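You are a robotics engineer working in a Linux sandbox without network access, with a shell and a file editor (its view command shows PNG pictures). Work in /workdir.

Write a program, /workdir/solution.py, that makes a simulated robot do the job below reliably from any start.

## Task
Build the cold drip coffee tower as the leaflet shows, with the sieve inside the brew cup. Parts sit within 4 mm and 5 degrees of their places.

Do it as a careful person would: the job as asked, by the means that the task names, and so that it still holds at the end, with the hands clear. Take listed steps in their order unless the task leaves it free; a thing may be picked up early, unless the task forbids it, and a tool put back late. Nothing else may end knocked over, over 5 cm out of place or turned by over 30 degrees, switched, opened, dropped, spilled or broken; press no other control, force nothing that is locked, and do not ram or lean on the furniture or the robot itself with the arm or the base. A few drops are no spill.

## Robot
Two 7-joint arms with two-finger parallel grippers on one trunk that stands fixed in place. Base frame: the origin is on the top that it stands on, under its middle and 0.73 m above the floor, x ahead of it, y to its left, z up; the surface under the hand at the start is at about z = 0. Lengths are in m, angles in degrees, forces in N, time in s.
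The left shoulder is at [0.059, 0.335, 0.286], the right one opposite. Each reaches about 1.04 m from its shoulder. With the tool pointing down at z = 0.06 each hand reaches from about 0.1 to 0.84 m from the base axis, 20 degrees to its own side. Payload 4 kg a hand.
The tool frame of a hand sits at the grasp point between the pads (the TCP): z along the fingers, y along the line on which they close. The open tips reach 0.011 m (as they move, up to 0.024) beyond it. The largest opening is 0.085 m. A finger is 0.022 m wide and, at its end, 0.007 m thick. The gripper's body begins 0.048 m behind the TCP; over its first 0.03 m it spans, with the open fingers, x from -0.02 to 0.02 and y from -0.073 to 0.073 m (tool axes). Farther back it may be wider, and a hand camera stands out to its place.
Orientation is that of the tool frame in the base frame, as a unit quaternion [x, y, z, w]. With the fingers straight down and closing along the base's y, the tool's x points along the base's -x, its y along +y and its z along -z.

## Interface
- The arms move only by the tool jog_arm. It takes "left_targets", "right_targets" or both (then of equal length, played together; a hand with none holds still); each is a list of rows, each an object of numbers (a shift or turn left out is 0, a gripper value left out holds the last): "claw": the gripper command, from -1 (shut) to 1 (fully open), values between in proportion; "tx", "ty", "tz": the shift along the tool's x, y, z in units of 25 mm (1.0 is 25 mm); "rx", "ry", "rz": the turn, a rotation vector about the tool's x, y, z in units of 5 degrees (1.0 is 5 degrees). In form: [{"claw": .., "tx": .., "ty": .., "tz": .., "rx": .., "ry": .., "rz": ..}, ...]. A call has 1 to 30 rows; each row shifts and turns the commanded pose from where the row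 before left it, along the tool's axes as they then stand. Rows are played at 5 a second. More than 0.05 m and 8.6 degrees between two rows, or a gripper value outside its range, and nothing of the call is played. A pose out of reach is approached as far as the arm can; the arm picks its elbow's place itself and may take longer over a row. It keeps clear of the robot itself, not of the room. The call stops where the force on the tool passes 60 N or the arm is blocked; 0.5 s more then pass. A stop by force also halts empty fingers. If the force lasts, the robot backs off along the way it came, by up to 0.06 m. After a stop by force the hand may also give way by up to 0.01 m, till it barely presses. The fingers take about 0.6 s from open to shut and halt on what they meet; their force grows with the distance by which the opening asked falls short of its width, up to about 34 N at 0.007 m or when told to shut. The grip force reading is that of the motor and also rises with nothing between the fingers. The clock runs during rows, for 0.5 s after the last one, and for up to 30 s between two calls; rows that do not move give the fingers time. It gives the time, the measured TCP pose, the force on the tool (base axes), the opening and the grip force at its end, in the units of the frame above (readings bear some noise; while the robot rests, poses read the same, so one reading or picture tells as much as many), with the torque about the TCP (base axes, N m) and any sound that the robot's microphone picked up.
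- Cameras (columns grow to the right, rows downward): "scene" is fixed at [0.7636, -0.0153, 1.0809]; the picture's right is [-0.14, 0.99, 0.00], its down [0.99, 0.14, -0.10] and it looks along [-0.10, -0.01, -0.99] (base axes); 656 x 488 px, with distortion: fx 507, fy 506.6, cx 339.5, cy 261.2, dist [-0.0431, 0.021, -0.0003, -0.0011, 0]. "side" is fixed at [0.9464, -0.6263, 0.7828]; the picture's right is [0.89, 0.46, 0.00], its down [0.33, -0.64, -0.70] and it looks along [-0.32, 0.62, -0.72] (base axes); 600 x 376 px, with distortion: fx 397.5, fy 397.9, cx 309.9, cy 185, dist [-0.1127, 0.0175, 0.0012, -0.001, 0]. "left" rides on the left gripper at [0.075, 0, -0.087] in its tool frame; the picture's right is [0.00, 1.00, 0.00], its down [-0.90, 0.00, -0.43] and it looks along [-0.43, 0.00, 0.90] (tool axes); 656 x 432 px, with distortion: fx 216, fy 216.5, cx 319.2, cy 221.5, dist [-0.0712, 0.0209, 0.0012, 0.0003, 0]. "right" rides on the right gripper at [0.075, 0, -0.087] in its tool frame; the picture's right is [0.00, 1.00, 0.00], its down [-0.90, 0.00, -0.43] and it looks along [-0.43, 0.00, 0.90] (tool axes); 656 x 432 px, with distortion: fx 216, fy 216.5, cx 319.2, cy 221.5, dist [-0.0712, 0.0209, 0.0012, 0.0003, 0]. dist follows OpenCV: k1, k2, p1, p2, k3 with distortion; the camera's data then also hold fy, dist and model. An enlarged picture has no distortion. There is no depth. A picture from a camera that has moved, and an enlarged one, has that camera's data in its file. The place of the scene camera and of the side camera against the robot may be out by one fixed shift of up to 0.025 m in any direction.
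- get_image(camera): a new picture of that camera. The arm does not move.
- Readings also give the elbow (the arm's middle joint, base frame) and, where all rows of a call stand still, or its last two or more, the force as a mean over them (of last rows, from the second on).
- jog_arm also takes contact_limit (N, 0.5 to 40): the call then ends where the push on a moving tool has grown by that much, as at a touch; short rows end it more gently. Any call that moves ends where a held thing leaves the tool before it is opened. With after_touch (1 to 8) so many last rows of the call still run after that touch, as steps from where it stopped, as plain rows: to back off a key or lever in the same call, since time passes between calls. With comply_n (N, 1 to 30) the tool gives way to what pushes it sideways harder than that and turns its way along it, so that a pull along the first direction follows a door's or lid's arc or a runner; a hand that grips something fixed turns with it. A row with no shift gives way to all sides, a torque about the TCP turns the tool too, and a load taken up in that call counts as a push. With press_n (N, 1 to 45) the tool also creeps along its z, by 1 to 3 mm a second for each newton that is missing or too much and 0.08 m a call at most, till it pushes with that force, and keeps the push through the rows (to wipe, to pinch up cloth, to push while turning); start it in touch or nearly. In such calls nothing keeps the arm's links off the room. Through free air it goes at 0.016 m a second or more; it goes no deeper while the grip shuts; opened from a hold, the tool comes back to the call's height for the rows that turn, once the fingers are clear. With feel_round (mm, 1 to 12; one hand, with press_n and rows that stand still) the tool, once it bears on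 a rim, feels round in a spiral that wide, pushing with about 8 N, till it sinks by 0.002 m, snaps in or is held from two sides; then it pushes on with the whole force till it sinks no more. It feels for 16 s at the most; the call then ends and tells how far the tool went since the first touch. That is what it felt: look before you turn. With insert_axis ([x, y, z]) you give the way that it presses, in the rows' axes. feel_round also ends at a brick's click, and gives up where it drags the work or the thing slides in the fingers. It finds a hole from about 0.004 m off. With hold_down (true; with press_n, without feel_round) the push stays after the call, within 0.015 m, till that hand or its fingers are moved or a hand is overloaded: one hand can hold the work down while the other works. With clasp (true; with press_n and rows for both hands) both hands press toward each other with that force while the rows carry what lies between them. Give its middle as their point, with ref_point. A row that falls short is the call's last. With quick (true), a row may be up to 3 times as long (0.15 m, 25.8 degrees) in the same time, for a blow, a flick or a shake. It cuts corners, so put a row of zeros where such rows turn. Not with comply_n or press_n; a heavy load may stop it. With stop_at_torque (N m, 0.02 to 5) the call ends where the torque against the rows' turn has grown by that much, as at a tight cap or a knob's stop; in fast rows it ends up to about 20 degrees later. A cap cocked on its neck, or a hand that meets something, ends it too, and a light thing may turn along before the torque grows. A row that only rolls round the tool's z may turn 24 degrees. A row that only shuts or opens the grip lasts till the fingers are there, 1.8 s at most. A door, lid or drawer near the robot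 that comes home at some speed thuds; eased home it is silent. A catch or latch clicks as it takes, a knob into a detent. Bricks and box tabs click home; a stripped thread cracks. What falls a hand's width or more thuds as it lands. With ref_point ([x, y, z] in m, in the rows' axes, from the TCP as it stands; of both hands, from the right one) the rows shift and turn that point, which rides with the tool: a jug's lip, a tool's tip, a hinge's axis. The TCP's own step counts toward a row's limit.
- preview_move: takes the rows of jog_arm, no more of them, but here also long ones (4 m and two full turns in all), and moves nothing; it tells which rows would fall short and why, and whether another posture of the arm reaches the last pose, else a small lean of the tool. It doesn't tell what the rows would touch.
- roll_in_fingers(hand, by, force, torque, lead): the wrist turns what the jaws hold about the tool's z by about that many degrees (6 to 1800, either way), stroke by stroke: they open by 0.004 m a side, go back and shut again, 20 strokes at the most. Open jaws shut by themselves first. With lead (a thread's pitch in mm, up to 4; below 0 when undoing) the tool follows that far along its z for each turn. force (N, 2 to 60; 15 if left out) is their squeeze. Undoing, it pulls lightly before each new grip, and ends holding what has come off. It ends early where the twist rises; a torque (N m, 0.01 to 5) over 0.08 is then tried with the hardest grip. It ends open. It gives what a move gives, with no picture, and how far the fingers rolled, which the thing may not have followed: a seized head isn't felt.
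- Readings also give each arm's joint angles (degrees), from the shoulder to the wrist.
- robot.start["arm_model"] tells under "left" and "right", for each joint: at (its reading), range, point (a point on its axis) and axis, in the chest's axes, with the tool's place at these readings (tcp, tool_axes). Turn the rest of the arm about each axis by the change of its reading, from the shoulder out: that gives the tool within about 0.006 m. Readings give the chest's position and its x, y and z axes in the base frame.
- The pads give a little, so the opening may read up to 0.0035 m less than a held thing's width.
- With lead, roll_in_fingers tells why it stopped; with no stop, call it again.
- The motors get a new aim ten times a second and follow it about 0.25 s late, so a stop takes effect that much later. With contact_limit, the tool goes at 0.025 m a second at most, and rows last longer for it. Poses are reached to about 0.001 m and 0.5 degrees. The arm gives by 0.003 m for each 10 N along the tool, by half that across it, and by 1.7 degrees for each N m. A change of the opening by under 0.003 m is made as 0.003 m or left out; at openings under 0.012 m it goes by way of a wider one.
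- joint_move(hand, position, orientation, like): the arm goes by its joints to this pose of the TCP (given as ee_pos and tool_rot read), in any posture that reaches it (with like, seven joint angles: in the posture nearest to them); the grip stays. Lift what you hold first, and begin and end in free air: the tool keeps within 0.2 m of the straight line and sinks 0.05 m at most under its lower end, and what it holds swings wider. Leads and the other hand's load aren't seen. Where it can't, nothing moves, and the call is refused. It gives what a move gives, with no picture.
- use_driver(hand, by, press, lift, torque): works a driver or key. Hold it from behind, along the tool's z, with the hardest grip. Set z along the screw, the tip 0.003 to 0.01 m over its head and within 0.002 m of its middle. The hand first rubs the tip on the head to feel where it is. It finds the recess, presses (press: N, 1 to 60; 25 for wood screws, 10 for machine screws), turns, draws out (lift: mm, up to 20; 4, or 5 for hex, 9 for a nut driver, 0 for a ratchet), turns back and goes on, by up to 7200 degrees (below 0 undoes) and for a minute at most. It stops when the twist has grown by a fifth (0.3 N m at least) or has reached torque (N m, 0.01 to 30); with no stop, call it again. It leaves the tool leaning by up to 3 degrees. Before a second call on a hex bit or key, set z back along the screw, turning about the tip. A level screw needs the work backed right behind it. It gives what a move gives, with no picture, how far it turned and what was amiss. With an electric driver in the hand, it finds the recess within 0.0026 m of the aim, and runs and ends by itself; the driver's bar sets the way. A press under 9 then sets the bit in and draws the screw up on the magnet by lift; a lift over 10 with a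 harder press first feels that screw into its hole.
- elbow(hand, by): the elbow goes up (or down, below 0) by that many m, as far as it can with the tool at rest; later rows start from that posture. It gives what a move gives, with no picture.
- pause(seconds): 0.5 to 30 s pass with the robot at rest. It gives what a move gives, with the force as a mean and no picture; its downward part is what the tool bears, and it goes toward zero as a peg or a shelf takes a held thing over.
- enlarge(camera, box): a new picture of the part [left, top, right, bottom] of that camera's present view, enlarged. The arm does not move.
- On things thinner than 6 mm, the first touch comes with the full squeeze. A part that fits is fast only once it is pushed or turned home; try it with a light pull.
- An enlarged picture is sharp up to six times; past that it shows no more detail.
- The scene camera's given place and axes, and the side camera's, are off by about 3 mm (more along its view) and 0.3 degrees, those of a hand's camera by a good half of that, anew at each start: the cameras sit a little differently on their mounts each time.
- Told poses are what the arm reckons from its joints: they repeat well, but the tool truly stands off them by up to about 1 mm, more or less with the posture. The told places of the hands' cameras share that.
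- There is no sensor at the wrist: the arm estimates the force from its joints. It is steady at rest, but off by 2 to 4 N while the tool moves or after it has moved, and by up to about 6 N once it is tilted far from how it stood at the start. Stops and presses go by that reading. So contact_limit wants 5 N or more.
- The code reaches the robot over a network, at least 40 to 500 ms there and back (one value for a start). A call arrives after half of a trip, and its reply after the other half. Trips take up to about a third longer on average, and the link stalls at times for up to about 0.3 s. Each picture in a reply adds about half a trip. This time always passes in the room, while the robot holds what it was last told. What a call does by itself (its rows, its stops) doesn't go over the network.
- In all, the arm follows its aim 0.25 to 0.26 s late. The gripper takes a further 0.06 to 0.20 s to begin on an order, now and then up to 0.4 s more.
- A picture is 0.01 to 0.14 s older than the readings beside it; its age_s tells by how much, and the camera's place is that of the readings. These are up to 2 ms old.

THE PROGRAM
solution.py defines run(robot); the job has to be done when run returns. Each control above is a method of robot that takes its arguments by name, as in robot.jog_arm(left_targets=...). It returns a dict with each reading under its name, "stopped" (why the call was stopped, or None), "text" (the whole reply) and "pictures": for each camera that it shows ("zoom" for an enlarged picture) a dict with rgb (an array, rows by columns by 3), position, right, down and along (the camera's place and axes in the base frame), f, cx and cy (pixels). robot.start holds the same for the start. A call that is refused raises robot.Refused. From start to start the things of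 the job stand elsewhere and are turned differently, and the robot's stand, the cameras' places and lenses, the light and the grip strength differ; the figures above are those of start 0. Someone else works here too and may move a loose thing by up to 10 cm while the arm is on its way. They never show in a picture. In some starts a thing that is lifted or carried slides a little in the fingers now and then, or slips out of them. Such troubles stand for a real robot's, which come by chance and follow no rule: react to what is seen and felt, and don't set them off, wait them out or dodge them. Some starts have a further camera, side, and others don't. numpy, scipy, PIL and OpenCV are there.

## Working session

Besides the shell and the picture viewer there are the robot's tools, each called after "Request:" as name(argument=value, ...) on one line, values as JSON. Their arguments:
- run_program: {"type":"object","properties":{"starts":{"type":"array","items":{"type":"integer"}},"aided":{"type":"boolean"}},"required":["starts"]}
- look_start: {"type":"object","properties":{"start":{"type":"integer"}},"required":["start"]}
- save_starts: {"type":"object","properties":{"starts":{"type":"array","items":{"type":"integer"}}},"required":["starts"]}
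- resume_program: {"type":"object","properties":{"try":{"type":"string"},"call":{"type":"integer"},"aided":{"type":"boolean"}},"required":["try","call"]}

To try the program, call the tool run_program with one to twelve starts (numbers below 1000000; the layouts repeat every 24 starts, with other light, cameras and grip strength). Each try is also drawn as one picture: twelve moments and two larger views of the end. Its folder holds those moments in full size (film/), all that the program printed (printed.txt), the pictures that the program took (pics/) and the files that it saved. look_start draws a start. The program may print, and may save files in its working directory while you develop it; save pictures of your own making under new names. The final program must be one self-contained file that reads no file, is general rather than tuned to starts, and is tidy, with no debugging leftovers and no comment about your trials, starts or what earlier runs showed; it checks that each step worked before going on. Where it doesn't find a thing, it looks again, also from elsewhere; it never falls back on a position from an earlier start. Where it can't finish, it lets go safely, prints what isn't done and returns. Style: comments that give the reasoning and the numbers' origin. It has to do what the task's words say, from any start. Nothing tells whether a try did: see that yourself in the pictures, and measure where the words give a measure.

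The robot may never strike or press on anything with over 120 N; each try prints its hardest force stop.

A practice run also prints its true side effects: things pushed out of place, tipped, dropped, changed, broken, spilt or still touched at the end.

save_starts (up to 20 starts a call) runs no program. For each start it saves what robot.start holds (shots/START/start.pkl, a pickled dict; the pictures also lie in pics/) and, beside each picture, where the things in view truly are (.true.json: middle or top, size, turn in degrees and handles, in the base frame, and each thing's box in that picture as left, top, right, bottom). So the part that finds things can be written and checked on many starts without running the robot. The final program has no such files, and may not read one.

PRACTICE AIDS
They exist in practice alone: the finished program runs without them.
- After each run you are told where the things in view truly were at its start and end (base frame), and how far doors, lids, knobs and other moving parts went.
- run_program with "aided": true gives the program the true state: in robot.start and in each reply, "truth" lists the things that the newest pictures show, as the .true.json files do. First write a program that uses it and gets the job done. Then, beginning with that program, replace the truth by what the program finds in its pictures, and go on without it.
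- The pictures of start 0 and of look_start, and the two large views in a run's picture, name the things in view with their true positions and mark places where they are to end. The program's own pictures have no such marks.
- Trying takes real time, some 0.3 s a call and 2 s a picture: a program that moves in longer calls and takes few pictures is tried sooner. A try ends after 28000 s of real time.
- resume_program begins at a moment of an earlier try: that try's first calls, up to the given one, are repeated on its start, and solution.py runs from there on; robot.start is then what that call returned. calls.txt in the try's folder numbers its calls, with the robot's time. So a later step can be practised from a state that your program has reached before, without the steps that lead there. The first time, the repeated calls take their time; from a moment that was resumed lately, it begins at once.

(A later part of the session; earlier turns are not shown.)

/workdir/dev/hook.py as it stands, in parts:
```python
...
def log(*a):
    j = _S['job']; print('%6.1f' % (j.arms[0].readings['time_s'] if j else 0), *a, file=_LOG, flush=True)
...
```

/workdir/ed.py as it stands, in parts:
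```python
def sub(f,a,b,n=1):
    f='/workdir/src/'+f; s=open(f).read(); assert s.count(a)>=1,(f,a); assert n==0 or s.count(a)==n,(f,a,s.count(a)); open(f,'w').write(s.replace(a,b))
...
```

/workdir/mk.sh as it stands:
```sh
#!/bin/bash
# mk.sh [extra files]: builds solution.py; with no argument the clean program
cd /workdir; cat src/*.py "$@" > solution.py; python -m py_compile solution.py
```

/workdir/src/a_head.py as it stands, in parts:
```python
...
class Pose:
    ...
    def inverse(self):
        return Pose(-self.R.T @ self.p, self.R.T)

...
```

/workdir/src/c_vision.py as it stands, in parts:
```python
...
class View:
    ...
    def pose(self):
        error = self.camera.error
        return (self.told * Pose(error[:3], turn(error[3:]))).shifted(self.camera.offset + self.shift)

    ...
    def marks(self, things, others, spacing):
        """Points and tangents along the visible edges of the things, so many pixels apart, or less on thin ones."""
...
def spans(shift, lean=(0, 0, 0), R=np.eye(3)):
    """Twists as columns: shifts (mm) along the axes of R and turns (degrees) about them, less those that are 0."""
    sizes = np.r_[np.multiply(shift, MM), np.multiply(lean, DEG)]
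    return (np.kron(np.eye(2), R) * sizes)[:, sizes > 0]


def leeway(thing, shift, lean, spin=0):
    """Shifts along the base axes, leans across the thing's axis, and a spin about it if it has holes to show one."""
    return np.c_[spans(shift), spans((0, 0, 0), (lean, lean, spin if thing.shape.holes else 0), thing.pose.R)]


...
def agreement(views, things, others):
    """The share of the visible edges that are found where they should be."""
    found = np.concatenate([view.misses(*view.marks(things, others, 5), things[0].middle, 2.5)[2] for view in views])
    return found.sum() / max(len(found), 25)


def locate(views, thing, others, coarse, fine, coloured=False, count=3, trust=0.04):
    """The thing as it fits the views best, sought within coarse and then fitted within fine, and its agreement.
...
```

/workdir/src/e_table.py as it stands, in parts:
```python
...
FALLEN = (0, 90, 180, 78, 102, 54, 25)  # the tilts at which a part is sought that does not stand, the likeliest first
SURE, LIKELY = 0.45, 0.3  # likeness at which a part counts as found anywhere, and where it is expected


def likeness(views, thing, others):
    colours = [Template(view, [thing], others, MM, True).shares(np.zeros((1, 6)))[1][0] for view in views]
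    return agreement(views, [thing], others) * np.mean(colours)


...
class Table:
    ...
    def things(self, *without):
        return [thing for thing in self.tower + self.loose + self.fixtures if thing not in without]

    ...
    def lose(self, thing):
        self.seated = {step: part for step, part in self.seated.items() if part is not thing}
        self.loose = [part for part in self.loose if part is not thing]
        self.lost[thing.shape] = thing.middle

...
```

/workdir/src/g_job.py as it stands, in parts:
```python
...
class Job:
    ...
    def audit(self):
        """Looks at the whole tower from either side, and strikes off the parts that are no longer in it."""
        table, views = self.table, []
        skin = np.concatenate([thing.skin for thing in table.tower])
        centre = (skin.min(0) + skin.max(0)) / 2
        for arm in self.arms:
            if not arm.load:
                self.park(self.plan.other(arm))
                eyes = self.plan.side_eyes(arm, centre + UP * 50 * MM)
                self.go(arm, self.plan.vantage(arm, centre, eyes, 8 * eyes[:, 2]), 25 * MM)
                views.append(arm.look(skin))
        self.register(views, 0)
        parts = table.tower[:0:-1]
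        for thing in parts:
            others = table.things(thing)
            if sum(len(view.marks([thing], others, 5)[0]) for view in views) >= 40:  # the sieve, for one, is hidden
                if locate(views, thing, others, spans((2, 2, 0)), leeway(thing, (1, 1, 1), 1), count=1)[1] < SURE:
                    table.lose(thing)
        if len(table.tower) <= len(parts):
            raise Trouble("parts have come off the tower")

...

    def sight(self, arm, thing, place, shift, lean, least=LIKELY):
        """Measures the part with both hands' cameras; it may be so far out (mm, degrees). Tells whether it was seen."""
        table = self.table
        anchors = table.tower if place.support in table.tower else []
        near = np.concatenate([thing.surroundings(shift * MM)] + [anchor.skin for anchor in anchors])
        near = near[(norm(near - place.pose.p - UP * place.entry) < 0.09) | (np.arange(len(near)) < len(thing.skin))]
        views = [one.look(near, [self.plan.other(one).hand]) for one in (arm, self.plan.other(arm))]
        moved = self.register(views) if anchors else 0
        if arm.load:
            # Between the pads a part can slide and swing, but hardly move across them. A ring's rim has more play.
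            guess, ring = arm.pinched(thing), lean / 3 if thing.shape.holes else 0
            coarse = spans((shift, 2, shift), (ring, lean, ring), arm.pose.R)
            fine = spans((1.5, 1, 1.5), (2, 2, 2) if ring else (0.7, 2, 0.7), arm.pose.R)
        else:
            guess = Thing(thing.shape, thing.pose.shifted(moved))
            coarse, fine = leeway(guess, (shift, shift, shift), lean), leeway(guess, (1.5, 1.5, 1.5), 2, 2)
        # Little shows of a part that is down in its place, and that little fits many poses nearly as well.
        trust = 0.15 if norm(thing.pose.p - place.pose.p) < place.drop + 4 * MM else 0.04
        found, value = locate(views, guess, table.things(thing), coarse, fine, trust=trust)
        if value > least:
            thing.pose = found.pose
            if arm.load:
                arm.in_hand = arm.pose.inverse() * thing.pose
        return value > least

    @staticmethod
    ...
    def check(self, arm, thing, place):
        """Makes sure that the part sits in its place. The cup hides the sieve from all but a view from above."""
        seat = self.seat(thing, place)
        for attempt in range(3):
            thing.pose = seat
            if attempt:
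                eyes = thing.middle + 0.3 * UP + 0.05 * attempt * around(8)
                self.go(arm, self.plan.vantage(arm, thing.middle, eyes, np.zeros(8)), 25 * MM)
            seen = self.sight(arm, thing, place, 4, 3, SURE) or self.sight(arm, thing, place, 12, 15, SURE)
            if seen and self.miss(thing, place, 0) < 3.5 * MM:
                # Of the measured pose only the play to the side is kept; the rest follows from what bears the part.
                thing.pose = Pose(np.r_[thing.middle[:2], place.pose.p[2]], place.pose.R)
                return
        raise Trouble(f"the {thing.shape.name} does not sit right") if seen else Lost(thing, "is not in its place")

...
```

```bash
cd /workdir && cat ed.py && cat dev/hook.py && cat sm.py && cat > e1.py <<'EOF'
from ed import *
sub('src/e_table.py', '''SURE, LIKELY = 0.45, 0.3  # likeness at which a part counts as found anywhere, and where it is expected
''', '''SURE, LIKELY = 0.45, 0.3  # likeness at which a part counts as found anywhere, and where it is expected
SEATED = 0.35  # and in the tower, where a part scores 0.43 or more, and its empty place up to 0.26
''')
sub('src/g_job.py', '''                if locate(views, thing, others, spans((2, 2, 0)), leeway(thing, (1, 1, 1), 1), count=1)[1] < SURE:
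                    table.lose(thing)
''', '''                found, _ = locate(views, thing, others, spans((2, 2, 0)), leeway(thing, (1, 1, 1), 1), count=1)
                if likeness(views, found, others) < SEATED:
                    table.lose(thing)
''')
sub('src/g_job.py', '''    def sight(self, arm, thing, place, shift, lean, least=LIKELY):''', '''    def sight(self, arm, thing, place, shift, lean):''')
sub('src/g_job.py', '''        if value > least:
            thing.pose = found.pose
            if arm.load:
                arm.in_hand = arm.pose.inverse() * thing.pose
        return value > least
''', '''        seen = value > LIKELY if arm.load else likeness(views, found, table.things(thing)) > SEATED
        if seen:
            thing.pose = found.pose
            if arm.load:
                arm.in_hand = arm.pose.inverse() * thing.pose
        return seen
''')
sub('src/g_job.py', '''self.sight(arm, thing, place, 4, 3, SURE) or self.sight(arm, thing, place, 12, 15, SURE)''', '''self.sight(arm, thing, place, 4, 3) or self.sight(arm, thing, place, 12, 15)''')
EOF
python e1.py && grep -n "SEATED" src/*.py
```

```text
def sub(f,a,b,n=1):
    f='/workdir/src/'+f; s=open(f).read(); assert s.count(a)>=1,(f,a); assert n==0 or s.count(a)==n,(f,a,s.count(a)); open(f,'w').write(s.replace(a,b))
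def between(f,a,b,new):
    f='/workdir/src/'+f; s=open(f).read(); assert s.count(a)==1,(f,a,s.count(a)); i=s.index(a); j=s.index(b,i); open(f,'w').write(s[:i]+new+s[j:])


# ================= development hook (never in the final program)
import pickle as _pk, time as _tm, traceback as _tb, os as _os
_LOG = open('log.txt', 'w'); _S = dict(n=0, job=None, t0=_tm.time())
np.set_printoptions(precision=2, suppress=True, linewidth=200)
def log(*a):
    j = _S['job']; print('%6.1f' % (j.arms[0].readings['time_s'] if j else 0), *a, file=_LOG, flush=True)
def _th(t):
    return (t.shape.name, np.array(t.pose.p), np.array(t.pose.R))
def _vw(v):
    return dict(pic=dict(rgb=cv2.imencode('.png', (v.rgb * 255 + 0.5).astype(np.uint8))[1], position=np.array(v.told.p), right=np.array(v.told.R[:, 0]), down=np.array(v.told.R[:, 1]),
                         along=np.array(v.told.R[:, 2]), f=v.f, cx=v.centre[0], cy=v.centre[1]), name=v.camera.name, error=v.camera.error.copy(), offset=np.array(v.camera.offset), mat=v.camera.mat,
                shift=np.array(v.shift), hands=[(np.array(h.pose.p), np.array(h.pose.R), h.low, h.high) for h in v.hands])
def _dump(tag, **kw):
    _S['n'] += 1; name = 'd%03d_%s.pkl' % (_S['n'], tag.replace(' ', '_'))
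    _pk.dump(kw, open(name, 'wb')); return name
def _desc(t):
    return '%s %s tilt %.1f' % (t.shape.name, np.round(t.pose.p * 1000, 1), angle(t.pose.axis, UP) / DEG)
def _wrap(owner, name, after=None, before=None):
    old = owner[name] if isinstance(owner, dict) else getattr(owner, name)
    def new(*a, **k):
        t = _tm.process_time(); b = before(*a, **k) if before else None
        r = old(*a, **k)
        if after: after(r, b, _tm.process_time() - t, *a, **k)
        return r
    if isinstance(owner, dict): owner[name] = new
    else: setattr(owner, name, new)
def _loc(r, b, dt, views, thing, others, coarse, fine, coloured=False, count=3, trust=0):
    if coloured: return
    n = _dump('loc_' + thing.shape.name, views=[_vw(v) for v in views], thing=_th(thing), found=_th(r[0]), others=[_th(o) for o in others], coarse=coarse, fine=fine)
    log('  locate', n[:4], _desc(r[0]), 'moved', (r[0].middle - thing.middle) * 1000, '%.1fdeg' % (norm(turn_between(thing.pose.R, r[0].pose.R)) / DEG), 'agr', np.array([agreement([v], [r[0]], others) for v in views]), 'shifts', *[v.shift * 1000 for v in views], '%.1fs' % dt)
_wrap(globals(), 'locate', _loc)
def _gather(r, b, dt, self, views, places, tilts=(0,)):
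    if len(b) + len(self.tower) == 16: return
    n = _dump('gather', views=[_vw(v) for v in views], places=places, tilts=tilts, before=b, tower=[_th(t) for t in self.tower], fixtures=[_th(t) for t in self.fixtures], loose=[_th(t) for t in self.loose], level=self.level, truth=_S['truth'])
    log('gather', n[:4], '%.1fs' % dt, 'missing', [s.name for s in self.missing()])
    for t in self.loose[len(b):]: log('   ', _desc(t), '%.2f' % likeness([best_view(views, t.middle)], t, self.things(t)), 'credit', self.credit(t))
_wrap(Table, 'gather', _gather, lambda self, *a: [_th(t) for t in self.loose])
_wrap(Table, 'note_changes', lambda r, b, dt, self, v: log('changes', _dump('changes', views=[_vw(v), _vw(self.first_view)], changes=self.changes)[:4]))
def _confirm(r, b, dt, self, views, things):
    n = _dump('confirm', views=[_vw(v) for v in views], things=[_th(t) for t in things], all=[_th(t) for t in self.things()]) if r else '-'
    log('  confirm', n[:4], [(t.shape.name, round(float(likeness([best_view(views, t.middle)], t, self.things(t))), 2)) for t in things], 'ABSENT' * bool(r), [t.shape.name for t in r])
_wrap(Table, 'confirm', _confirm)
_wrap(Table, 'note_fixtures', lambda r, b, dt, self, *a: log('stand', self.stand and _desc(self.stand)))
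_wrap(globals(), 'calibrate', lambda r, b, dt, views, *a: log('calibrate', views[0].camera.name, _desc(r), views[0].camera.error[:3] * 1000, views[0].camera.error[3:] / DEG, np.array([agreement([v], [r], ()) for v in views]), *[v.shift * 1000 for v in views]))
_wrap(Planner, 'choose', lambda r, b, dt, *a: log('CHOOSE', r and (r[0].name, _desc(r[1]), 'tilt %.0f' % (angle(r[2].pose.axis, -UP) / DEG), r[2].pose.p * 1000, 'slack', r[2].slack, 'cost %.2f' % r[2].cost), '%.1fs' % dt))
def _move(r, b, dt, self, goal, *a, **k):
    e = norm(self.pose.p - goal.p) * 1000
    j = np.array(self.readings[self.name + '_joint angles'])
    if _S.get('verbose') or e > 2 or np.any(np.abs(j) > (168, 120, 168, 142, 168, 114, 170)):
        log('    move', self.name, goal.p, 'err %.1f mm %.2f deg' % (e, norm(turn_between(self.pose.R, goal.R)) / DEG), 'j', j.round().astype(int), 'pred', np.round(np.array(self.posture(self.pose)[1:]) / DEG).astype(int), 'strain %.2f' % self.strain(self.pose))
_wrap(Arm, 'move', _move)
_wrap(Arm, 'feel', lambda r, b, dt, self, *a: log('  feel', self.name, 'left %.1f' % (r * 1000), 'F', np.array(self.readings[self.name + '_ft_force']), 'j', np.round(self.readings[self.name + '_joint angles']).astype(int), self.readings['stopped'] or ''))
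_wrap(Arm, 'grip', lambda r, b, dt, self, w: log('  grip', self.name, '%.1f -> %.1f' % (w * 1000, self.opening * 1000), self.readings[self.name + '_gripper_force']))
def _jog(r, b, dt, self, *a, **k):
    t = self.readings['text'].split('time_s')[0].strip()
    snd = [l for l in self.readings['text'].split('\n') if 'sound' in l.lower() or 'heard' in l.lower()]
    if len(t) > 2 or snd: log('    TEXT', t[:200], snd)
_wrap(Arm, 'jog', _jog)
_wrap(Planner, 'route', lambda r, b, dt, self, arm, goal: (dt > 3 or _S.get('verbose')) and log('    route', arm.name, len(r), '%.1fs' % dt))
_wrap(Job, 'insert', lambda r, b, dt, self, arm, place, d: log('  insert', r, 'miss %.1f' % (self.miss(arm.load, place, place.drop) * 1000)))
_wrap(Job, 'next_step', lambda r, b, dt, self: log('PLACED', _desc(self.table.tower[-1]), 'off', (self.table.tower[-1].middle - self.table.foot)[:2] * 1000, 'cpu %.0f real %.0f' % (dt, _tm.time() - _S['t0'])))
_old_trouble = Trouble.__init__
def _tr(self, msg): _old_trouble(self, msg); log('TROUBLE', msg)
Trouble.__init__ = _tr
def dev(job, robot):
    job.build(); job.finish()
# ---- snapshots for resume_program
import io as _io, base64 as _b64, zlib as _zl
class _Pk(_pk.Pickler):
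    def persistent_id(self, o):
        if o is _S.get('robot'): return ('robot',)
        if o is _S['robot'].Refused: return ('refused',)
        if isinstance(o, np.ndarray) and o.dtype == np.float32 and o.ndim == 3: return ('zip', _zl.compress((np.clip(o, 0, 1) * 255 + 0.5).astype(np.uint8).tobytes()), o.shape)
        if isinstance(o, Shape): return ('shape', o.name)
        if isinstance(o, type) and globals().get(o.__name__) is o: return ('class', o.__name__)
        if isinstance(o, np.ndarray) and o.dtype == np.uint8 and o.ndim == 3: return ('image', o.shape)
class _Up(_pk.Unpickler):
    def persistent_load(self, i):
        if i[0] == 'robot': return _S['robot']
        if i[0] == 'refused': return _S['robot'].Refused
        if i[0] == 'zip': return np.frombuffer(_zl.decompress(i[1]), np.uint8).reshape(i[2]) / np.float32(255)
        if i[0] == 'image': return np.zeros(i[1], np.uint8)
        if i[0] == 'class': return globals()[i[1]]
        return next(s for s in globals().values() if isinstance(s, Shape) and s.name == i[1])
def _snap(tag):
    f = _io.BytesIO(); _Pk(f).dump(_S['job']); name = 's%04d_%s.pkl' % (_S['calls'], tag.replace(' ', '_'))
    open(name, 'wb').write(f.getvalue()); log('SNAP', name)
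_SEEN = {}
def _truth(tr):
    _S['truth'] = tr; j = _S['job']
    for t in (tr['things'] if isinstance(tr, dict) else tr):
        if t['name'] in ('green counter mat', 'platter'): continue
        c = np.array(t.get('centre', (0, 0, 0))); old = _SEEN.setdefault(t['name'], [])
        if not any(norm(c - o) < 0.004 for o in old):
            old.append(c)
            if _S['calls'] > 12 and not any(norm(x.middle - c) < 0.004 for x in j.table.things()) and not any(a.load and norm(a.load.middle - c) < 0.004 for a in j.arms): log('      TRUTH', t['name'], c * 1000, 'tilt', t.get('tilt'))
class _Counted:
    def __init__(self, robot): self._r = robot; self.start = robot.start; self.Refused = robot.Refused
    def __getattr__(self, name):
        def call(**k):
            _S['calls'] += 1
            if _S.get('pending'): _truth(_S.pop('pending'))
            r = getattr(self._r, name)(**k)
            if r.get('truth'): _S['pending'] = r['truth']; _S['truth'] = r['truth']
            return r
        return call
_wrap(Job, 'next_step', lambda r, b, dt, self: _snap('step%d' % (len(self.table.tower) - 1)))
_wrap(Job, 'get_ready', lambda r, b, dt, self: _snap('ready'))
_wrap(Job, 'survey', None, lambda self: _snap('survey'))
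_RESUME = None
def run(robot):
    robot = _S['robot'] = _Counted(robot); _S['truth'] = robot.start.get('truth'); _S['calls'] = 0
    if _RESUME:
        _S['calls'] = _RESUME[0]; job = _Up(_io.BytesIO(_zl.decompress(_b64.b64decode(_RESUME[1])))).load()
        fresh = Table()
        if 'tower' in vars(job.table): job.table.seated = dict(enumerate(vars(job.table).pop('tower')))
        for k, v in vars(fresh).items(): vars(job.table).setdefault(k, v)
    else:
        job = Job(robot)
    _S['job'] = job
    try:
        if _RESUME and 'survey' in _RESUME[2]:
            job.failures = min(job.failures, 1); job.survey()
        dev(job, robot)
    except Exception:
        log(_tb.format_exc()); print(_tb.format_exc()[-1200:])
    import resource; log('END real %.0f rss %d MB' % (_tm.time() - _S['t0'], resource.getrusage(0).ru_maxrss / 1024))
_wrap(Arm, 'unwind', lambda r, b, dt, self, g: list(b) != list(self.readings[self.name + '_joint angles']) and log('TEXT UNWIND', self.name, b, self.readings[self.name + '_joint angles'], self.pose.p, self.readings['text'][:150]), lambda self, g: list(self.readings[self.name + '_joint angles']))
_wrap(Job, 'audit', lambda r, b, dt, self: log('AUDIT ok'), lambda self: log('AUDIT begins'))
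# sm.py RUN : compact summary of all starts of a run
import sys,glob,re,numpy as np
for d in sorted(glob.glob(f'/workdir/runs/{sys.argv[1]}_*'),key=lambda s:int(s.split('start')[-1])):
    try: L=open(d+'/log.txt').read().split('\n')
    except OSError: continue
    pl=[l for l in L if 'PLACED' in l]
    print('==',d.split('/')[-1],len(pl),'placed',[l for l in L if 'END' in l], 'insertFalse',sum('insert False' in l for l in L))
    last='ready'
    for l in L:
        if 'PLACED' in l: last=' '.join(l.split()[2:4]).split('[')[0]
        if re.search('TROUBLE|TEXT|Traceback|Error|insert False',l): print('   ',l[:150],'| after',last)Traceback (most recent call last):
  File "/workdir/e1.py", line 2, in <module>
    sub('src/e_table.py', '''SURE, LIKELY = 0.45, 0.3  # likeness at which a part counts as found anywhere, and where it is expected
    ~~~^^^^^^^^^^^^^^^^^^^^^^^^^^^^^^^^^^^^^^^^^^^^^^^^^^^^^^^^^^^^^^^^^^^^^^^^^^^^^^^^^^^^^^^^^^^^^^^^^^^^^^^^^^^^^^^^^^^^^^^^^^^^^
    ''', '''SURE, LIKELY = 0.45, 0.3  # likeness at which a part counts as found anywhere, and where it is expected
    ^^^^^^^^^^^^^^^^^^^^^^^^^^^^^^^^^^^^^^^^^^^^^^^^^^^^^^^^^^^^^^^^^^^^^^^^^^^^^^^^^^^^^^^^^^^^^^^^^^^^^^^^^^^^^^^
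    SEATED = 0.35  # and in the tower, where a part scores 0.43 or more, and its empty place up to 0.26
    ^^^^^^^^^^^^^^^^^^^^^^^^^^^^^^^^^^^^^^^^^^^^^^^^^^^^^^^^^^^^^^^^^^^^^^^^^^^^^^^^^^^^^^^^^^^^^^^^^^^
    ''')
    ^^^^
  File "/workdir/ed.py", line 2, in sub
    f='/workdir/src/'+f; s=open(f).read(); assert s.count(a)>=1,(f,a); assert n==0 or s.count(a)==n,(f,a,s.count(a)); open(f,'w').write(s.replace(a,b))
                           ~~~~^^^
FileNotFoundError: [Errno 2] No such file or directory: '/workdir/src/src/e_table.py'
```

```bash
cd /workdir && sed -i "s#'src/#'#g" e1.py && python e1.py && grep -n "SEATED" src/*.py && cat >> dev/hook.py <<'EOF'
import sys as _sys
_old_likeness = likeness
def likeness(views, thing, others):
    r = _old_likeness(views, thing, others); who = _sys._getframe(1).f_code.co_name
    if who in ('audit', 'sight'): log('  LIKE', who, thing.shape.name, '%.2f' % r, 'agr %.2f' % agreement(views, [thing], others), 'marks', [len(v.marks([thing], others, 5)[0]) for v in views])
    return r
EOF
./mk.sh dev/hook.py
```

```text
src/e_table.py:7:SEATED = 0.35  # and in the tower, where a part scores 0.43 or more, and its empty place up to 0.26
src/g_job.py:172:                if likeness(views, found, others) < SEATED:
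src/g_job.py:299:        seen = value > LIKELY if arm.load else likeness(views, found, table.things(thing)) > SEATED
```

Request:
run_program(starts=[107,120,124,109,110,111], aided=true)

```text
start 107: the program ran to its end; ended at 1252 s after 768 calls; force stops 0; side effects: none; picture: runs/026_start107/film.png
truly, at the start (base frame, m): long post middle [0.695, -0.175, 0.085], turned 90.0 degrees; short post middle [0.695, 0.325, 0.058], turned 90.0 degrees; long post middle [0.695, -0.235, 0.085], turned 90.0 degrees; short post middle [0.695, 0.385, 0.058], turned 90.0 degrees; long post middle [0.695, -0.295, 0.085], turned 90.0 degrees; short post middle [0.695, 0.445, 0.058], turned 90.0 degrees; wooden ring middle [0.525, -0.245, 0.023], turned 90.0 degrees; wooden ring middle [0.525, 0.395, 0.023], turned 90.0 degrees; small carafe middle [0.484, -0.116, 0.049], turned -99.0 degrees; steel brew cup middle [0.617, -0.114, 0.038], turned 4.0 degrees; coffee sieve middle [0.712, -0.127, 0.03], turned -95.0 degrees; white drip dish middle [0.624, 0.231, 0.019], turned -167.0 degrees; blue water reservoir middle [0.577, 0.182, 0.037], turned -115.0 degrees; reservoir lid middle [0.71, 0.261, 0.018], turned 0.0 degrees; brass valve rod middle [0.704, 0.126, 0.057], turned 90.0 degrees; coffee tower leaflet middle [0.236, -0.038, 0.133], turned 76.0 degrees
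truly, at the end (base frame, m): long post middle [0.49, 0.075, 0.09], turned 105.0 degrees; short post middle [0.579, 0.024, 0.202], turned 75.0 degrees; long post middle [0.58, 0.127, 0.09], turned 102.0 degrees; short post middle [0.58, 0.127, 0.202], turned 90.0 degrees; long post middle [0.58, 0.023, 0.09], turned 150.0 degrees; short post middle [0.49, 0.075, 0.202], turned 45.0 degrees; wooden ring middle [0.55, 0.075, 0.242], turned -30.0 degrees; wooden ring middle [0.55, 0.075, 0.148], turned -30.0 degrees; small carafe middle [0.55, 0.075, 0.069], turned -100.0 degrees; steel brew cup middle [0.55, 0.075, 0.15], turned 19.0 degrees; coffee sieve middle [0.551, 0.074, 0.146], turned -99.0 degrees; white drip dish middle [0.55, 0.075, 0.184], turned -168.0 degrees; blue water reservoir middle [0.549, 0.075, 0.269], turned -89.0 degrees; reservoir lid middle [0.55, 0.076, 0.324], turned -15.0 degrees; brass valve rod middle [0.505, 0.215, 0.014], turned 124.0 degrees
Trouble: the ring slipped out of the fingers.
Trouble: the rod slipped out of the fingers.
Trouble: the rod is not where it was seen.
Trouble: there is no way to take the rod.
Trouble: the rod cannot be taken as it seems to lie.
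Trouble: the rod is not where it was seen.
Trouble: there is no way to take the rod.
Trouble: the rod cannot be taken as it seems to lie.
Trouble: there is no way to take the rod.
Not in place: rod.

start 120: the program ran to its end; ended at 1330 s after 722 calls; force stops 0; side effects: none; picture: runs/026_start120/film.png
truly, at the start (base frame, m): long post middle [0.695, -0.275, 0.085], turned 90.0 degrees; short post middle [0.695, 0.225, 0.058], turned 90.0 degrees; long post middle [0.695, -0.335, 0.085], turned 90.0 degrees; short post middle [0.695, 0.285, 0.058], turned 90.0 degrees; long post middle [0.695, -0.395, 0.085], turned 90.0 degrees; short post middle [0.695, 0.345, 0.058], turned 90.0 degrees; wooden ring middle [0.525, -0.345, 0.023], turned 90.0 degrees; wooden ring middle [0.525, 0.295, 0.023], turned 90.0 degrees; small carafe middle [0.498, -0.217, 0.049], turned 110.0 degrees; steel brew cup middle [0.59, -0.19, 0.038], turned 90.0 degrees; coffee sieve middle [0.675, -0.218, 0.03], turned -175.0 degrees; white drip dish middle [0.616, 0.116, 0.019], turned -119.0 degrees; blue water reservoir middle [0.567, 0.088, 0.041], turned 167.0 degrees; reservoir lid middle [0.719, 0.133, 0.018], turned -106.0 degrees; brass valve rod middle [0.704, 0.026, 0.057], turned 90.0 degrees; tower base middle [0.55, -0.025, 0.021], turned 90.0 degrees
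truly, at the end (base frame, m): long post middle [0.49, -0.025, 0.09], turned 120.0 degrees; short post middle [0.58, -0.077, 0.202], turned 29.0 degrees; long post middle [0.58, -0.077, 0.09], turned 75.0 degrees; short post middle [0.49, -0.026, 0.202], turned 60.0 degrees; long post middle [0.58, 0.027, 0.09], turned 120.0 degrees; short post middle [0.58, 0.027, 0.202], turned 90.0 degrees; wooden ring middle [0.55, -0.025, 0.242], turned -30.0 degrees; wooden ring middle [0.55, -0.025, 0.148], turned 90.0 degrees; small carafe middle [0.55, -0.025, 0.069], turned 124.0 degrees; steel brew cup middle [0.549, -0.026, 0.15], turned 105.0 degrees; coffee sieve middle [0.55, -0.027, 0.146], turned -156.0 degrees; white drip dish middle [0.549, -0.026, 0.184], turned 166.0 degrees; blue water reservoir middle [0.549, -0.026, 0.269], turned -73.0 degrees; reservoir lid middle [0.55, -0.025, 0.324], turned -75.0 degrees; brass valve rod middle [0.55, -0.025, 0.302], turned 135.0 degrees
Trouble: the reservoir does not sit right.
Trouble: parts have come off the tower.
Trouble: the dish is not where it was seen.
Trouble: the dish is not where it was seen.
Trouble: the dish is not where it was seen.
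Trouble: the dish is not where it was seen.
Trouble: the dish is not where it was seen.
Trouble: the dish is not where it was seen.
Trouble: the dish is not where it was seen.
Not in place: dish.

start 124: the program ran to its end; ended at 1201 s after 716 calls; force stops 0; side effects: none; picture: runs/026_start124/film.png
truly, at the start (base frame, m): long post middle [0.695, -0.175, 0.085], turned 90.0 degrees; short post middle [0.695, 0.325, 0.058], turned 90.0 degrees; long post middle [0.695, -0.235, 0.085], turned 90.0 degrees; short post middle [0.695, 0.385, 0.058], turned 90.0 degrees; long post middle [0.695, -0.295, 0.085], turned 90.0 degrees; short post middle [0.695, 0.445, 0.058], turned 90.0 degrees; wooden ring middle [0.525, -0.245, 0.023], turned 90.0 degrees; wooden ring middle [0.525, 0.395, 0.023], turned 90.0 degrees; small carafe middle [0.488, -0.105, 0.049], turned 33.0 degrees; steel brew cup middle [0.614, -0.06, 0.038], turned 17.0 degrees; coffee sieve middle [0.695, -0.075, 0.03], turned 90.0 degrees; white drip dish middle [0.59, 0.24, 0.019], turned 90.0 degrees; blue water reservoir middle [0.502, 0.167, 0.047], turned 51.0 degrees; reservoir lid middle [0.701, 0.003, 0.018], turned -173.0 degrees; brass valve rod middle [0.704, 0.126, 0.057], turned 90.0 degrees; coffee tower leaflet middle [0.182, 0.006, 0.133], turned 87.0 degrees
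truly, at the end (base frame, m): long post middle [0.58, 0.023, 0.09], turned 75.0 degrees; short post middle [0.49, 0.075, 0.202], turned 60.0 degrees; long post middle [0.58, 0.127, 0.09], turned 150.0 degrees; short post middle [0.58, 0.126, 0.202], turned 90.0 degrees; long post middle [0.49, 0.075, 0.09], turned 120.0 degrees; short post middle [0.58, 0.023, 0.202], turned 60.0 degrees; wooden ring middle [0.549, 0.075, 0.242], turned -30.0 degrees; wooden ring middle [0.55, 0.075, 0.148], turned -30.0 degrees; small carafe middle [0.55, 0.075, 0.069], turned 32.0 degrees; steel brew cup middle [0.549, 0.076, 0.15], turned -13.0 degrees; coffee sieve middle [0.55, 0.076, 0.146], turned 120.0 degrees; white drip dish middle [0.549, 0.076, 0.184], turned 45.0 degrees; blue water reservoir middle [0.55, 0.075, 0.269], turned -165.0 degrees; reservoir lid middle [0.55, 0.075, 0.324], turned 173.0 degrees; brass valve rod middle [0.55, 0.075, 0.302], turned 120.0 degrees
Trouble: parts have come off the tower.
Trouble: the cup is not where it was seen.
Trouble: the cup cannot be taken as it seems to lie.
Trouble: the cup is not where it was seen.
Trouble: the cup is not where it was seen.
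Trouble: the cup is not where it was seen.
Trouble: the cup is not where it was seen.
Trouble: the cup is not where it was seen.
Not in place: cup, dish.

start 109: the program ran to its end; ended at 1543 s after 858 calls; force stops 0; side effects: none; picture: runs/026_start109/film.png
truly, at the start (base frame, m): long post middle [0.695, -0.175, 0.085], turned 90.0 degrees; short post middle [0.695, 0.325, 0.058], turned 90.0 degrees; long post middle [0.695, -0.235, 0.085], turned 90.0 degrees; short post middle [0.695, 0.385, 0.058], turned 90.0 degrees; long post middle [0.695, -0.295, 0.085], turned 90.0 degrees; short post middle [0.695, 0.445, 0.058], turned 90.0 degrees; wooden ring middle [0.525, -0.245, 0.023], turned 90.0 degrees; wooden ring middle [0.525, 0.395, 0.023], turned 90.0 degrees; small carafe middle [0.48, -0.09, 0.049], turned 90.0 degrees; steel brew cup middle [0.61, -0.103, 0.038], turned 113.0 degrees; coffee sieve middle [0.696, -0.114, 0.03], turned -75.0 degrees; white drip dish middle [0.595, 0.198, 0.019], turned -91.0 degrees; blue water reservoir middle [0.478, 0.228, 0.061], turned -42.0 degrees; reservoir lid middle [0.733, 0.24, 0.018], turned -95.0 degrees; brass valve rod middle [0.704, 0.126, 0.057], turned 90.0 degrees; tower base middle [0.55, 0.075, 0.021], turned 90.0 degrees
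truly, at the end (base frame, m): long post middle [0.58, 0.023, 0.09], turned 90.0 degrees; short post middle [0.49, 0.075, 0.202], turned 52.0 degrees; long post middle [0.58, 0.127, 0.09], turned 150.0 degrees; short post middle [0.58, 0.023, 0.202], turned 75.0 degrees; long post middle [0.49, 0.075, 0.09], turned 135.0 degrees; short post middle [0.58, 0.127, 0.202], turned 119.0 degrees; wooden ring middle [0.55, 0.075, 0.148], turned -30.0 degrees; wooden ring middle [0.55, 0.075, 0.242], turned -30.0 degrees; small carafe middle [0.55, 0.075, 0.069], turned 105.0 degrees; steel brew cup middle [0.55, 0.076, 0.15], turned 149.0 degrees; coffee sieve middle [0.55, 0.076, 0.146], turned -44.0 degrees; white drip dish middle [0.55, 0.076, 0.184], turned 119.0 degrees; blue water reservoir middle [0.549, 0.075, 0.269], turned -102.0 degrees; reservoir lid middle [0.55, 0.076, 0.324], turned -126.0 degrees; brass valve rod middle [0.549, 0.076, 0.302], turned 135.0 degrees
Trouble: the short post slipped out of the fingers.
Trouble: the short post slipped out of the fingers.
Trouble: the short post cannot be taken as it seems to lie.
Trouble: the short post cannot be taken as it seems to lie.
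Trouble: the hand met something on its way to the short post.
Trouble: the short post is not where it was seen.
Trouble: the short post slipped out of the fingers.
Trouble: the short post is not where it was seen.
Trouble: parts have come off the tower.
Trouble: the cup is not where it was seen.
Trouble: the cup is not where it was seen.
Trouble: the cup cannot be taken as it seems to lie.
Trouble: the cup is not where it was seen.
Trouble: the cup cannot be taken as it seems to lie.
Trouble: the cup is not where it was seen.
Trouble: the cup cannot be taken as it seems to lie.
Not in place: cup, dish.

start 110: the simulator could not run this start; take another

start 111: the program ran to its end; ended at 1262 s after 701 calls; force stops 0; side effects: none; picture: runs/026_start111/film.png
truly, at the start (base frame, m): long post middle [0.695, -0.225, 0.085], turned 90.0 degrees; short post middle [0.695, 0.275, 0.058], turned 90.0 degrees; long post middle [0.695, -0.285, 0.085], turned 90.0 degrees; short post middle [0.695, 0.335, 0.058], turned 90.0 degrees; long post middle [0.695, -0.345, 0.085], turned 90.0 degrees; short post middle [0.695, 0.395, 0.058], turned 90.0 degrees; wooden ring middle [0.525, -0.295, 0.023], turned 90.0 degrees; wooden ring middle [0.525, 0.345, 0.023], turned 90.0 degrees; small carafe middle [0.462, -0.169, 0.049], turned -80.0 degrees; steel brew cup middle [0.59, -0.14, 0.038], turned 90.0 degrees; coffee sieve middle [0.73, -0.079, 0.03], turned -59.0 degrees; white drip dish middle [0.589, 0.174, 0.019], turned 50.0 degrees; blue water reservoir middle [0.48, 0.19, 0.061], turned 90.0 degrees; reservoir lid middle [0.729, 0.203, 0.018], turned 118.0 degrees; brass valve rod middle [0.704, 0.076, 0.057], turned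 90.0 degrees; coffee tower leaflet middle [0.269, -0.137, 0.133], turned 93.0 degrees
truly, at the end (base frame, m): long post middle [0.58, -0.027, 0.09], turned 75.0 degrees; short post middle [0.579, -0.027, 0.202], turned 30.0 degrees; long post middle [0.58, 0.077, 0.09], turned 150.0 degrees; short post middle [0.579, 0.076, 0.202], turned 30.0 degrees; long post middle [0.49, 0.025, 0.09], turned 120.0 degrees; short post middle [0.489, 0.026, 0.202], turned 60.0 degrees; wooden ring middle [0.55, 0.025, 0.148], turned 90.0 degrees; wooden ring middle [0.549, 0.025, 0.242], turned 90.0 degrees; small carafe middle [0.55, 0.025, 0.069], turned -69.0 degrees; steel brew cup middle [0.55, 0.025, 0.15], turned 105.0 degrees; coffee sieve middle [0.551, 0.024, 0.146], turned -41.0 degrees; white drip dish middle [0.551, 0.024, 0.184], turned 80.0 degrees; blue water reservoir middle [0.549, 0.025, 0.269], turned 30.0 degrees; reservoir lid middle [0.549, 0.024, 0.324], turned 103.0 degrees; brass valve rod middle [0.549, 0.024, 0.302], turned 135.0 degrees
Trouble: the ring slipped out of the fingers.
Trouble: parts have come off the tower.
Trouble: the cup is not where it was seen.
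Trouble: the cup is not where it was seen.
Trouble: the cup is not where it was seen.
Trouble: the cup is not where it was seen.
Trouble: the cup is not where it was seen.
Trouble: the cup cannot be taken as it seems to lie.
Trouble: the cup cannot be taken as it seems to lie.
Not in place: cup, dish.
```

```bash
cd /workdir && for s in 120 124 109 111; do echo == $s; awk '/AUDIT begins/{c++} c==1' runs/026_start$s/log.txt | grep -E "LIKE audit|AUDIT" | head -18 | cut -c1-120; done; echo; grep -h "LIKE sight" runs/026_*/log.txt | awk '{n=$4; if($5=="post"){n=$4$5; v=$6}else v=$5; print n,v}' | sort -k1,1 -k2,2n | awk '{a[$1]=a[$1]" "$2} END{for(k in a)print k,a[k]}'
```

```text
== 120
1161.0 AUDIT begins
1177.1   LIKE audit rod 0.67 agr 0.67 marks [117, 119]
1177.1   LIKE audit lid 0.83 agr 0.83 marks [113, 73]
1177.1   LIKE audit reservoir 0.79 agr 0.79 marks [111, 112]
1177.1   LIKE audit ring 0.84 agr 0.88 marks [127, 124]
1177.1   LIKE audit short post 0.80 agr 0.84 marks [34, 23]
1177.1   LIKE audit short post 0.75 agr 0.80 marks [61, 38]
1177.1   LIKE audit short post 0.76 agr 0.80 marks [51, 69]
1177.1   LIKE audit dish 0.29 agr 0.70 marks [63, 65]
1177.1   LIKE audit cup 0.39 agr 0.66 marks [85, 83]
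1177.1   LIKE audit ring 0.86 agr 0.87 marks [120, 116]
1177.1   LIKE audit long post 0.77 agr 0.83 marks [35, 35]
1177.1   LIKE audit long post 0.78 agr 0.81 marks [60, 35]
1177.1   LIKE audit long post 0.71 agr 0.76 marks [36, 61]
1177.1   LIKE audit carafe 0.80 agr 0.80 marks [30, 30]
== 124
 968.8 AUDIT begins
 983.9   LIKE audit rod 0.66 agr 0.66 marks [71, 117]
 983.9   LIKE audit lid 0.82 agr 0.82 marks [70, 80]
 983.9   LIKE audit reservoir 0.73 agr 0.75 marks [136, 115]
 983.9   LIKE audit ring 0.80 agr 0.86 marks [114, 124]
 983.9   LIKE audit short post 0.78 agr 0.78 marks [31, 23]
 983.9   LIKE audit short post 0.73 agr 0.74 marks [67, 47]
 983.9   LIKE audit short post 0.77 agr 0.77 marks [31, 63]
 983.9   LIKE audit dish 0.24 agr 0.69 marks [63, 61]
 983.9   LIKE audit cup 0.28 agr 0.63 marks [83, 81]
 983.9   LIKE audit ring 0.74 agr 0.75 marks [157, 142]
 983.9   LIKE audit long post 0.69 agr 0.72 marks [43, 34]
 983.9   LIKE audit long post 0.79 agr 0.79 marks [61, 34]
 983.9   LIKE audit long post 0.78 agr 0.79 marks [17, 61]
 983.9   LIKE audit carafe 0.85 agr 0.85 marks [27, 28]
== 109
1309.2 AUDIT begins
1324.0   LIKE audit rod 0.62 agr 0.62 marks [78, 119]
1324.0   LIKE audit lid 0.79 agr 0.79 marks [74, 76]
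1324.0   LIKE audit reservoir 0.79 agr 0.80 marks [136, 119]
1324.0   LIKE audit ring 0.82 agr 0.88 marks [117, 123]
1324.0   LIKE audit short post 0.80 agr 0.80 marks [30, 28]
1324.0   LIKE audit short post 0.69 agr 0.74 marks [64, 38]
1324.0   LIKE audit short post 0.78 agr 0.78 marks [31, 69]
1324.0   LIKE audit dish 0.22 agr 0.71 marks [63, 60]
1324.0   LIKE audit cup 0.29 agr 0.62 marks [79, 89]
1324.0   LIKE audit ring 0.77 agr 0.77 marks [154, 142]
1324.0   LIKE audit long post 0.66 agr 0.76 marks [42, 34]
1324.0   LIKE audit long post 0.77 agr 0.77 marks [61, 34]
1324.0   LIKE audit long post 0.77 agr 0.77 marks [18, 61]
1324.0   LIKE audit carafe 0.83 agr 0.83 marks [27, 28]
== 111
1062.6 AUDIT begins
1078.9   LIKE audit rod 0.53 agr 0.53 marks [118, 119]
1078.9   LIKE audit lid 0.72 agr 0.72 marks [112, 67]
1078.9   LIKE audit reservoir 0.67 agr 0.69 marks [126, 110]
1078.9   LIKE audit ring 0.75 agr 0.79 marks [128, 117]
1078.9   LIKE audit short post 0.56 agr 0.65 marks [44, 26]
1078.9   LIKE audit short post 0.59 agr 0.63 marks [60, 38]
1078.9   LIKE audit short post 0.62 agr 0.66 marks [51, 69]
1078.9   LIKE audit dish 0.28 agr 0.62 marks [63, 67]
1078.9   LIKE audit cup 0.34 agr 0.59 marks [88, 83]
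1078.9   LIKE audit ring 0.63 agr 0.65 marks [154, 144]
1078.9   LIKE audit long post 0.52 agr 0.65 marks [35, 34]
1078.9   LIKE audit long post 0.63 agr 0.69 marks [60, 35]
1078.9   LIKE audit long post 0.62 agr 0.66 marks [35, 61]
1078.9   LIKE audit carafe 0.72 agr 0.72 marks [30, 29]

sieve  0.68 0.75 0.76 0.78 0.83
rod  0.52 0.61 0.66 0.66 0.68
reservoir  0.56 0.62 0.62 0.63 0.63 0.65 0.66 0.70 0.71 0.78
dish  0.72 0.73 0.73 0.76 0.78
shortpost  0.63 0.68 0.69 0.71 0.73 0.74 0.75 0.75 0.75 0.77 0.78 0.79 0.80 0.80 0.81
lid  0.82 0.87 0.88 0.88 0.91
longpost  0.64 0.68 0.71 0.72 0.72 0.75 0.77 0.78 0.78 0.79 0.79 0.79 0.80 0.81 0.82
ring  0.79 0.81 0.84 0.85 0.86 0.86 0.88 0.89 0.90 0.92
cup  0.56 0.61 0.62 0.63 0.69
carafe  0.77 0.80 0.80 0.83 0.85
```

```bash
cd /workdir && awk '/PLACED lid/{c=1} c' runs/026_start107/log.txt | cut -c1-230 | head -90
```

```text
 999.6 PLACED lid [549.9  75.7 314.6] tilt 0.0 off [-0.03  0.44] cpu 5 real 1449
 999.6 SNAP s0656_step14.pkl
 999.6 CHOOSE ('left', 'rod [705.2 126.3   7.6] tilt 0.0', 'tilt 15', array([  2.44,   0.  , 112.12]), 'slack', 0.008, 'cost 3.39') 1.7s
1007.5   grip left 32.0 -> 32.0 0.1
1016.0   locate d101 rod [705.4 125.7   7. ] tilt 1.1 moved [-0.61 -0.29 -0.65] 1.1deg agr [0.85 0.83] shifts [0. 0. 0.] [0. 0. 0.] 0.2s
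1020.3   locate d102 rod [705.4 126.    6.2] tilt 1.1 moved [ 0.05  0.3  -0.82] 0.0deg agr [0.87] shifts [0. 0. 0.] 0.0s
1023.2   feel left left 0.4 F [-2.   0.2  1.5] j [ -7  62 -49  58  32  64  45] 
1025.3   grip left 0.0 -> 15.2 34.2
1035.8 TROUBLE the rod slipped out of the fingers
1035.8 SNAP s0676_survey.pkl
1035.8       TRUTH brass valve rod [546. 241.  63.] tilt 7
1038.8       TRUTH brass valve rod [505. 215.  14.] tilt 86
1038.8   confirm - []  []
1038.8 changes d103
1038.8 gather d104 0.6s missing []
1038.8     rod [715.1 124.1   7.6] tilt 0.0 0.62 credit [0.89]
1038.8 CHOOSE ('left', 'rod [715.1 124.1   7.6] tilt 0.0', 'tilt 15', array([  2.44,   0.  , 112.12]), 'slack', 0.008, 'cost 3.39') 1.3s
1042.5   grip left 32.0 -> 32.0 0.1
1050.8   locate d105 rod [703.4 139.1   7.1] tilt 1.0 moved [-10.85  14.67  -0.54] 1.0deg agr [0.42 0.25] shifts [0. 0. 0.] [0. 0. 0.] 0.2s
1050.8 TROUBLE the rod is not where it was seen
1050.8 SNAP s0690_survey.pkl
1056.0   confirm - []  []
1056.0 changes d106
1056.0 gather d107 0.6s missing ['rod']
1056.0 gather d108 31.5s missing []
1056.0     rod [556.8 246.7   8.6] tilt 67.3 0.56 credit [0.87]
1056.0 CHOOSE ('right', 'rod [556.8 246.7   8.6] tilt 67.3', 'tilt 60', array([-15.18,   0.  , 104.72]), 'slack', 0.008, 'cost 5.55') 1.4s
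1087.6   grip right 32.0 -> 32.4 0.2
1100.4   locate d109 rod [546.3 242.3   9.7] tilt 82.9 moved [0.01 0.01 0.03] 0.0deg agr [0.66 0.73] shifts [0. 0. 0.] [0. 0. 0.] 0.2s
1100.4 CHOOSE None 0.9s
1100.4 TROUBLE there is no way to take the rod
1100.4 SNAP s0705_survey.pkl
1109.8   confirm - [('rod', 0.16)]  []
1109.8 CHOOSE None 1.0s
1116.2   locate d110 rod [547.  241.8  12. ] tilt 85.7 moved [ 0.01  0.   -0.01] 0.0deg agr [0.8  0.81] shifts [0. 0. 0.] [0. 0. 0.] 0.2s
1116.2 CHOOSE None 0.9s
1116.2 CHOOSE None 0.8s
1116.2 CHOOSE ('left', 'rod [620.7 181.3  15.4] tilt 90.0', 'tilt 90', array([-19.45,   0.  , 100.  ]), 'slack', 0.008, 'cost 9.07') 0.8s
1116.2 CHOOSE None 0.9s
1116.2 CHOOSE None 0.9s
1116.2 CHOOSE ('left', 'rod [546.4 187.1  15.4] tilt 90.0', 'tilt 90', array([-19.45,   0.  , 100.  ]), 'slack', 0.008, 'cost 9.07') 0.8s
1116.2 CHOOSE None 0.9s
1116.2 CHOOSE None 0.8s
1116.2 CHOOSE None 0.8s
1116.2 TROUBLE the rod cannot be taken as it seems to lie
1116.2 SNAP s0715_survey.pkl
1128.5     move left [0.42 0.52 0.34] err 2.4 mm 0.59 deg j [-70  22 -62  84  20  84  39] pred [20 85 38] strain 0.00
1128.5   confirm - []  []
1128.5 gather d111 0.8s missing []
1128.5     rod [714.8 109.7   7.7] tilt 0.0 0.65 credit [0.83]
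1128.5 CHOOSE ('left', 'rod [714.8 109.7   7.7] tilt 0.0', 'tilt 15', array([  2.44,   0.  , 112.12]), 'slack', 0.008, 'cost 3.39') 1.8s
1132.3   grip left 32.0 -> 32.0 0.1
1135.7     move left [0.71 0.2  0.23] err 2.4 mm 0.31 deg j [-13  59 -58  46  36  83  51] pred [37 84 50] strain 0.31
1139.5   locate d112 rod [715.3 107.7   6.9] tilt 1.3 moved [ 0.1  -0.94 -0.89] 1.3deg agr [0.11 0.29] shifts [0. 0. 0.] [0. 0. 0.] 0.3s
1139.5 TROUBLE the rod is not where it was seen
1139.5 SNAP s0727_survey.pkl
1144.5   confirm - []  []
1144.5 changes d113
1144.5 gather d114 0.6s missing ['rod']
1144.5 gather d115 32.3s missing []
1144.5     rod [558.3 247.7   8.6] tilt 68.1 0.58 credit [0.86]
1144.5 CHOOSE ('right', 'rod [558.3 247.7   8.6] tilt 68.1', 'tilt 60', array([-15.18,   0.  , 104.72]), 'slack', 0.008, 'cost 5.55') 1.5s
1175.8   grip right 32.0 -> 32.4 0.0
1188.7   locate d116 rod [546.4 242.2  11.2] tilt 87.1 moved [ 0.1  -0.4   0.45] 2.1deg agr [0.68 0.8 ] shifts [0. 0. 0.] [0. 0. 0.] 0.2s
1188.7 CHOOSE None 0.8s
1188.7 TROUBLE there is no way to take the rod
1188.7 SNAP s0742_survey.pkl
1197.8     move right [ 0.42 -0.52  0.34] err 2.6 mm 0.32 deg j [-16  12  16  86  -3  81  62] pred [  3  81 -61] strain 0.00
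1197.8   confirm - [('rod', 0.17)]  []
1197.8 CHOOSE None 0.8s
1205.6   locate d117 rod [546.7 241.4  10.1] tilt 85.6 moved [ 0.03 -0.    0.21] 0.1deg agr [0.71 0.63] shifts [0. 0. 0.] [0. 0. 0.] 0.2s
1205.6 CHOOSE None 0.9s
1205.6 CHOOSE None 0.8s
1205.6 CHOOSE ('left', 'rod [620.5 180.8  15.4] tilt 90.0', 'tilt 90', array([-19.45,   0.  , 100.  ]), 'slack', 0.008, 'cost 9.07') 0.8s
1205.6 CHOOSE None 0.9s
1205.6 CHOOSE None 0.8s
1205.6 CHOOSE ('left', 'rod [546.2 186.5  15.4] tilt 90.0', 'tilt 90', array([ 19.45,   0.  , 100.  ]), 'slack', 0.008, 'cost 9.07') 0.8s
1205.6 CHOOSE None 0.8s
1205.6 CHOOSE None 0.8s
1205.6 CHOOSE None 0.8s
1205.6 TROUBLE the rod cannot be taken as it seems to lie
1205.6 SNAP s0753_survey.pkl
1217.3   confirm - []  []
1217.3 changes d118
1217.3 gather d119 0.7s missing ['rod']
1217.3 gather d120 16.8s missing []
1217.3     rod [557.9 247.4   8.6] tilt 68.8 0.62 credit [1.]
1217.3 CHOOSE ('left', 'rod [557.9 247.4   8.6] tilt 68.8', 'tilt 90', array([-19.45,   0.  , 100.  ]), 'slack', 0.004, 'cost 10.57') 1.6s
1238.0   grip left 24.0 -> 24.2 0.1
1246.1   locate d121 rod [546.6 235.2  -4.8] tilt 77.5 moved [0.13 0.53 0.98] 1.3deg agr [0.62 0.8 ] shifts [0. 0. 0.] [0. 0. 0.] 0.2s
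```

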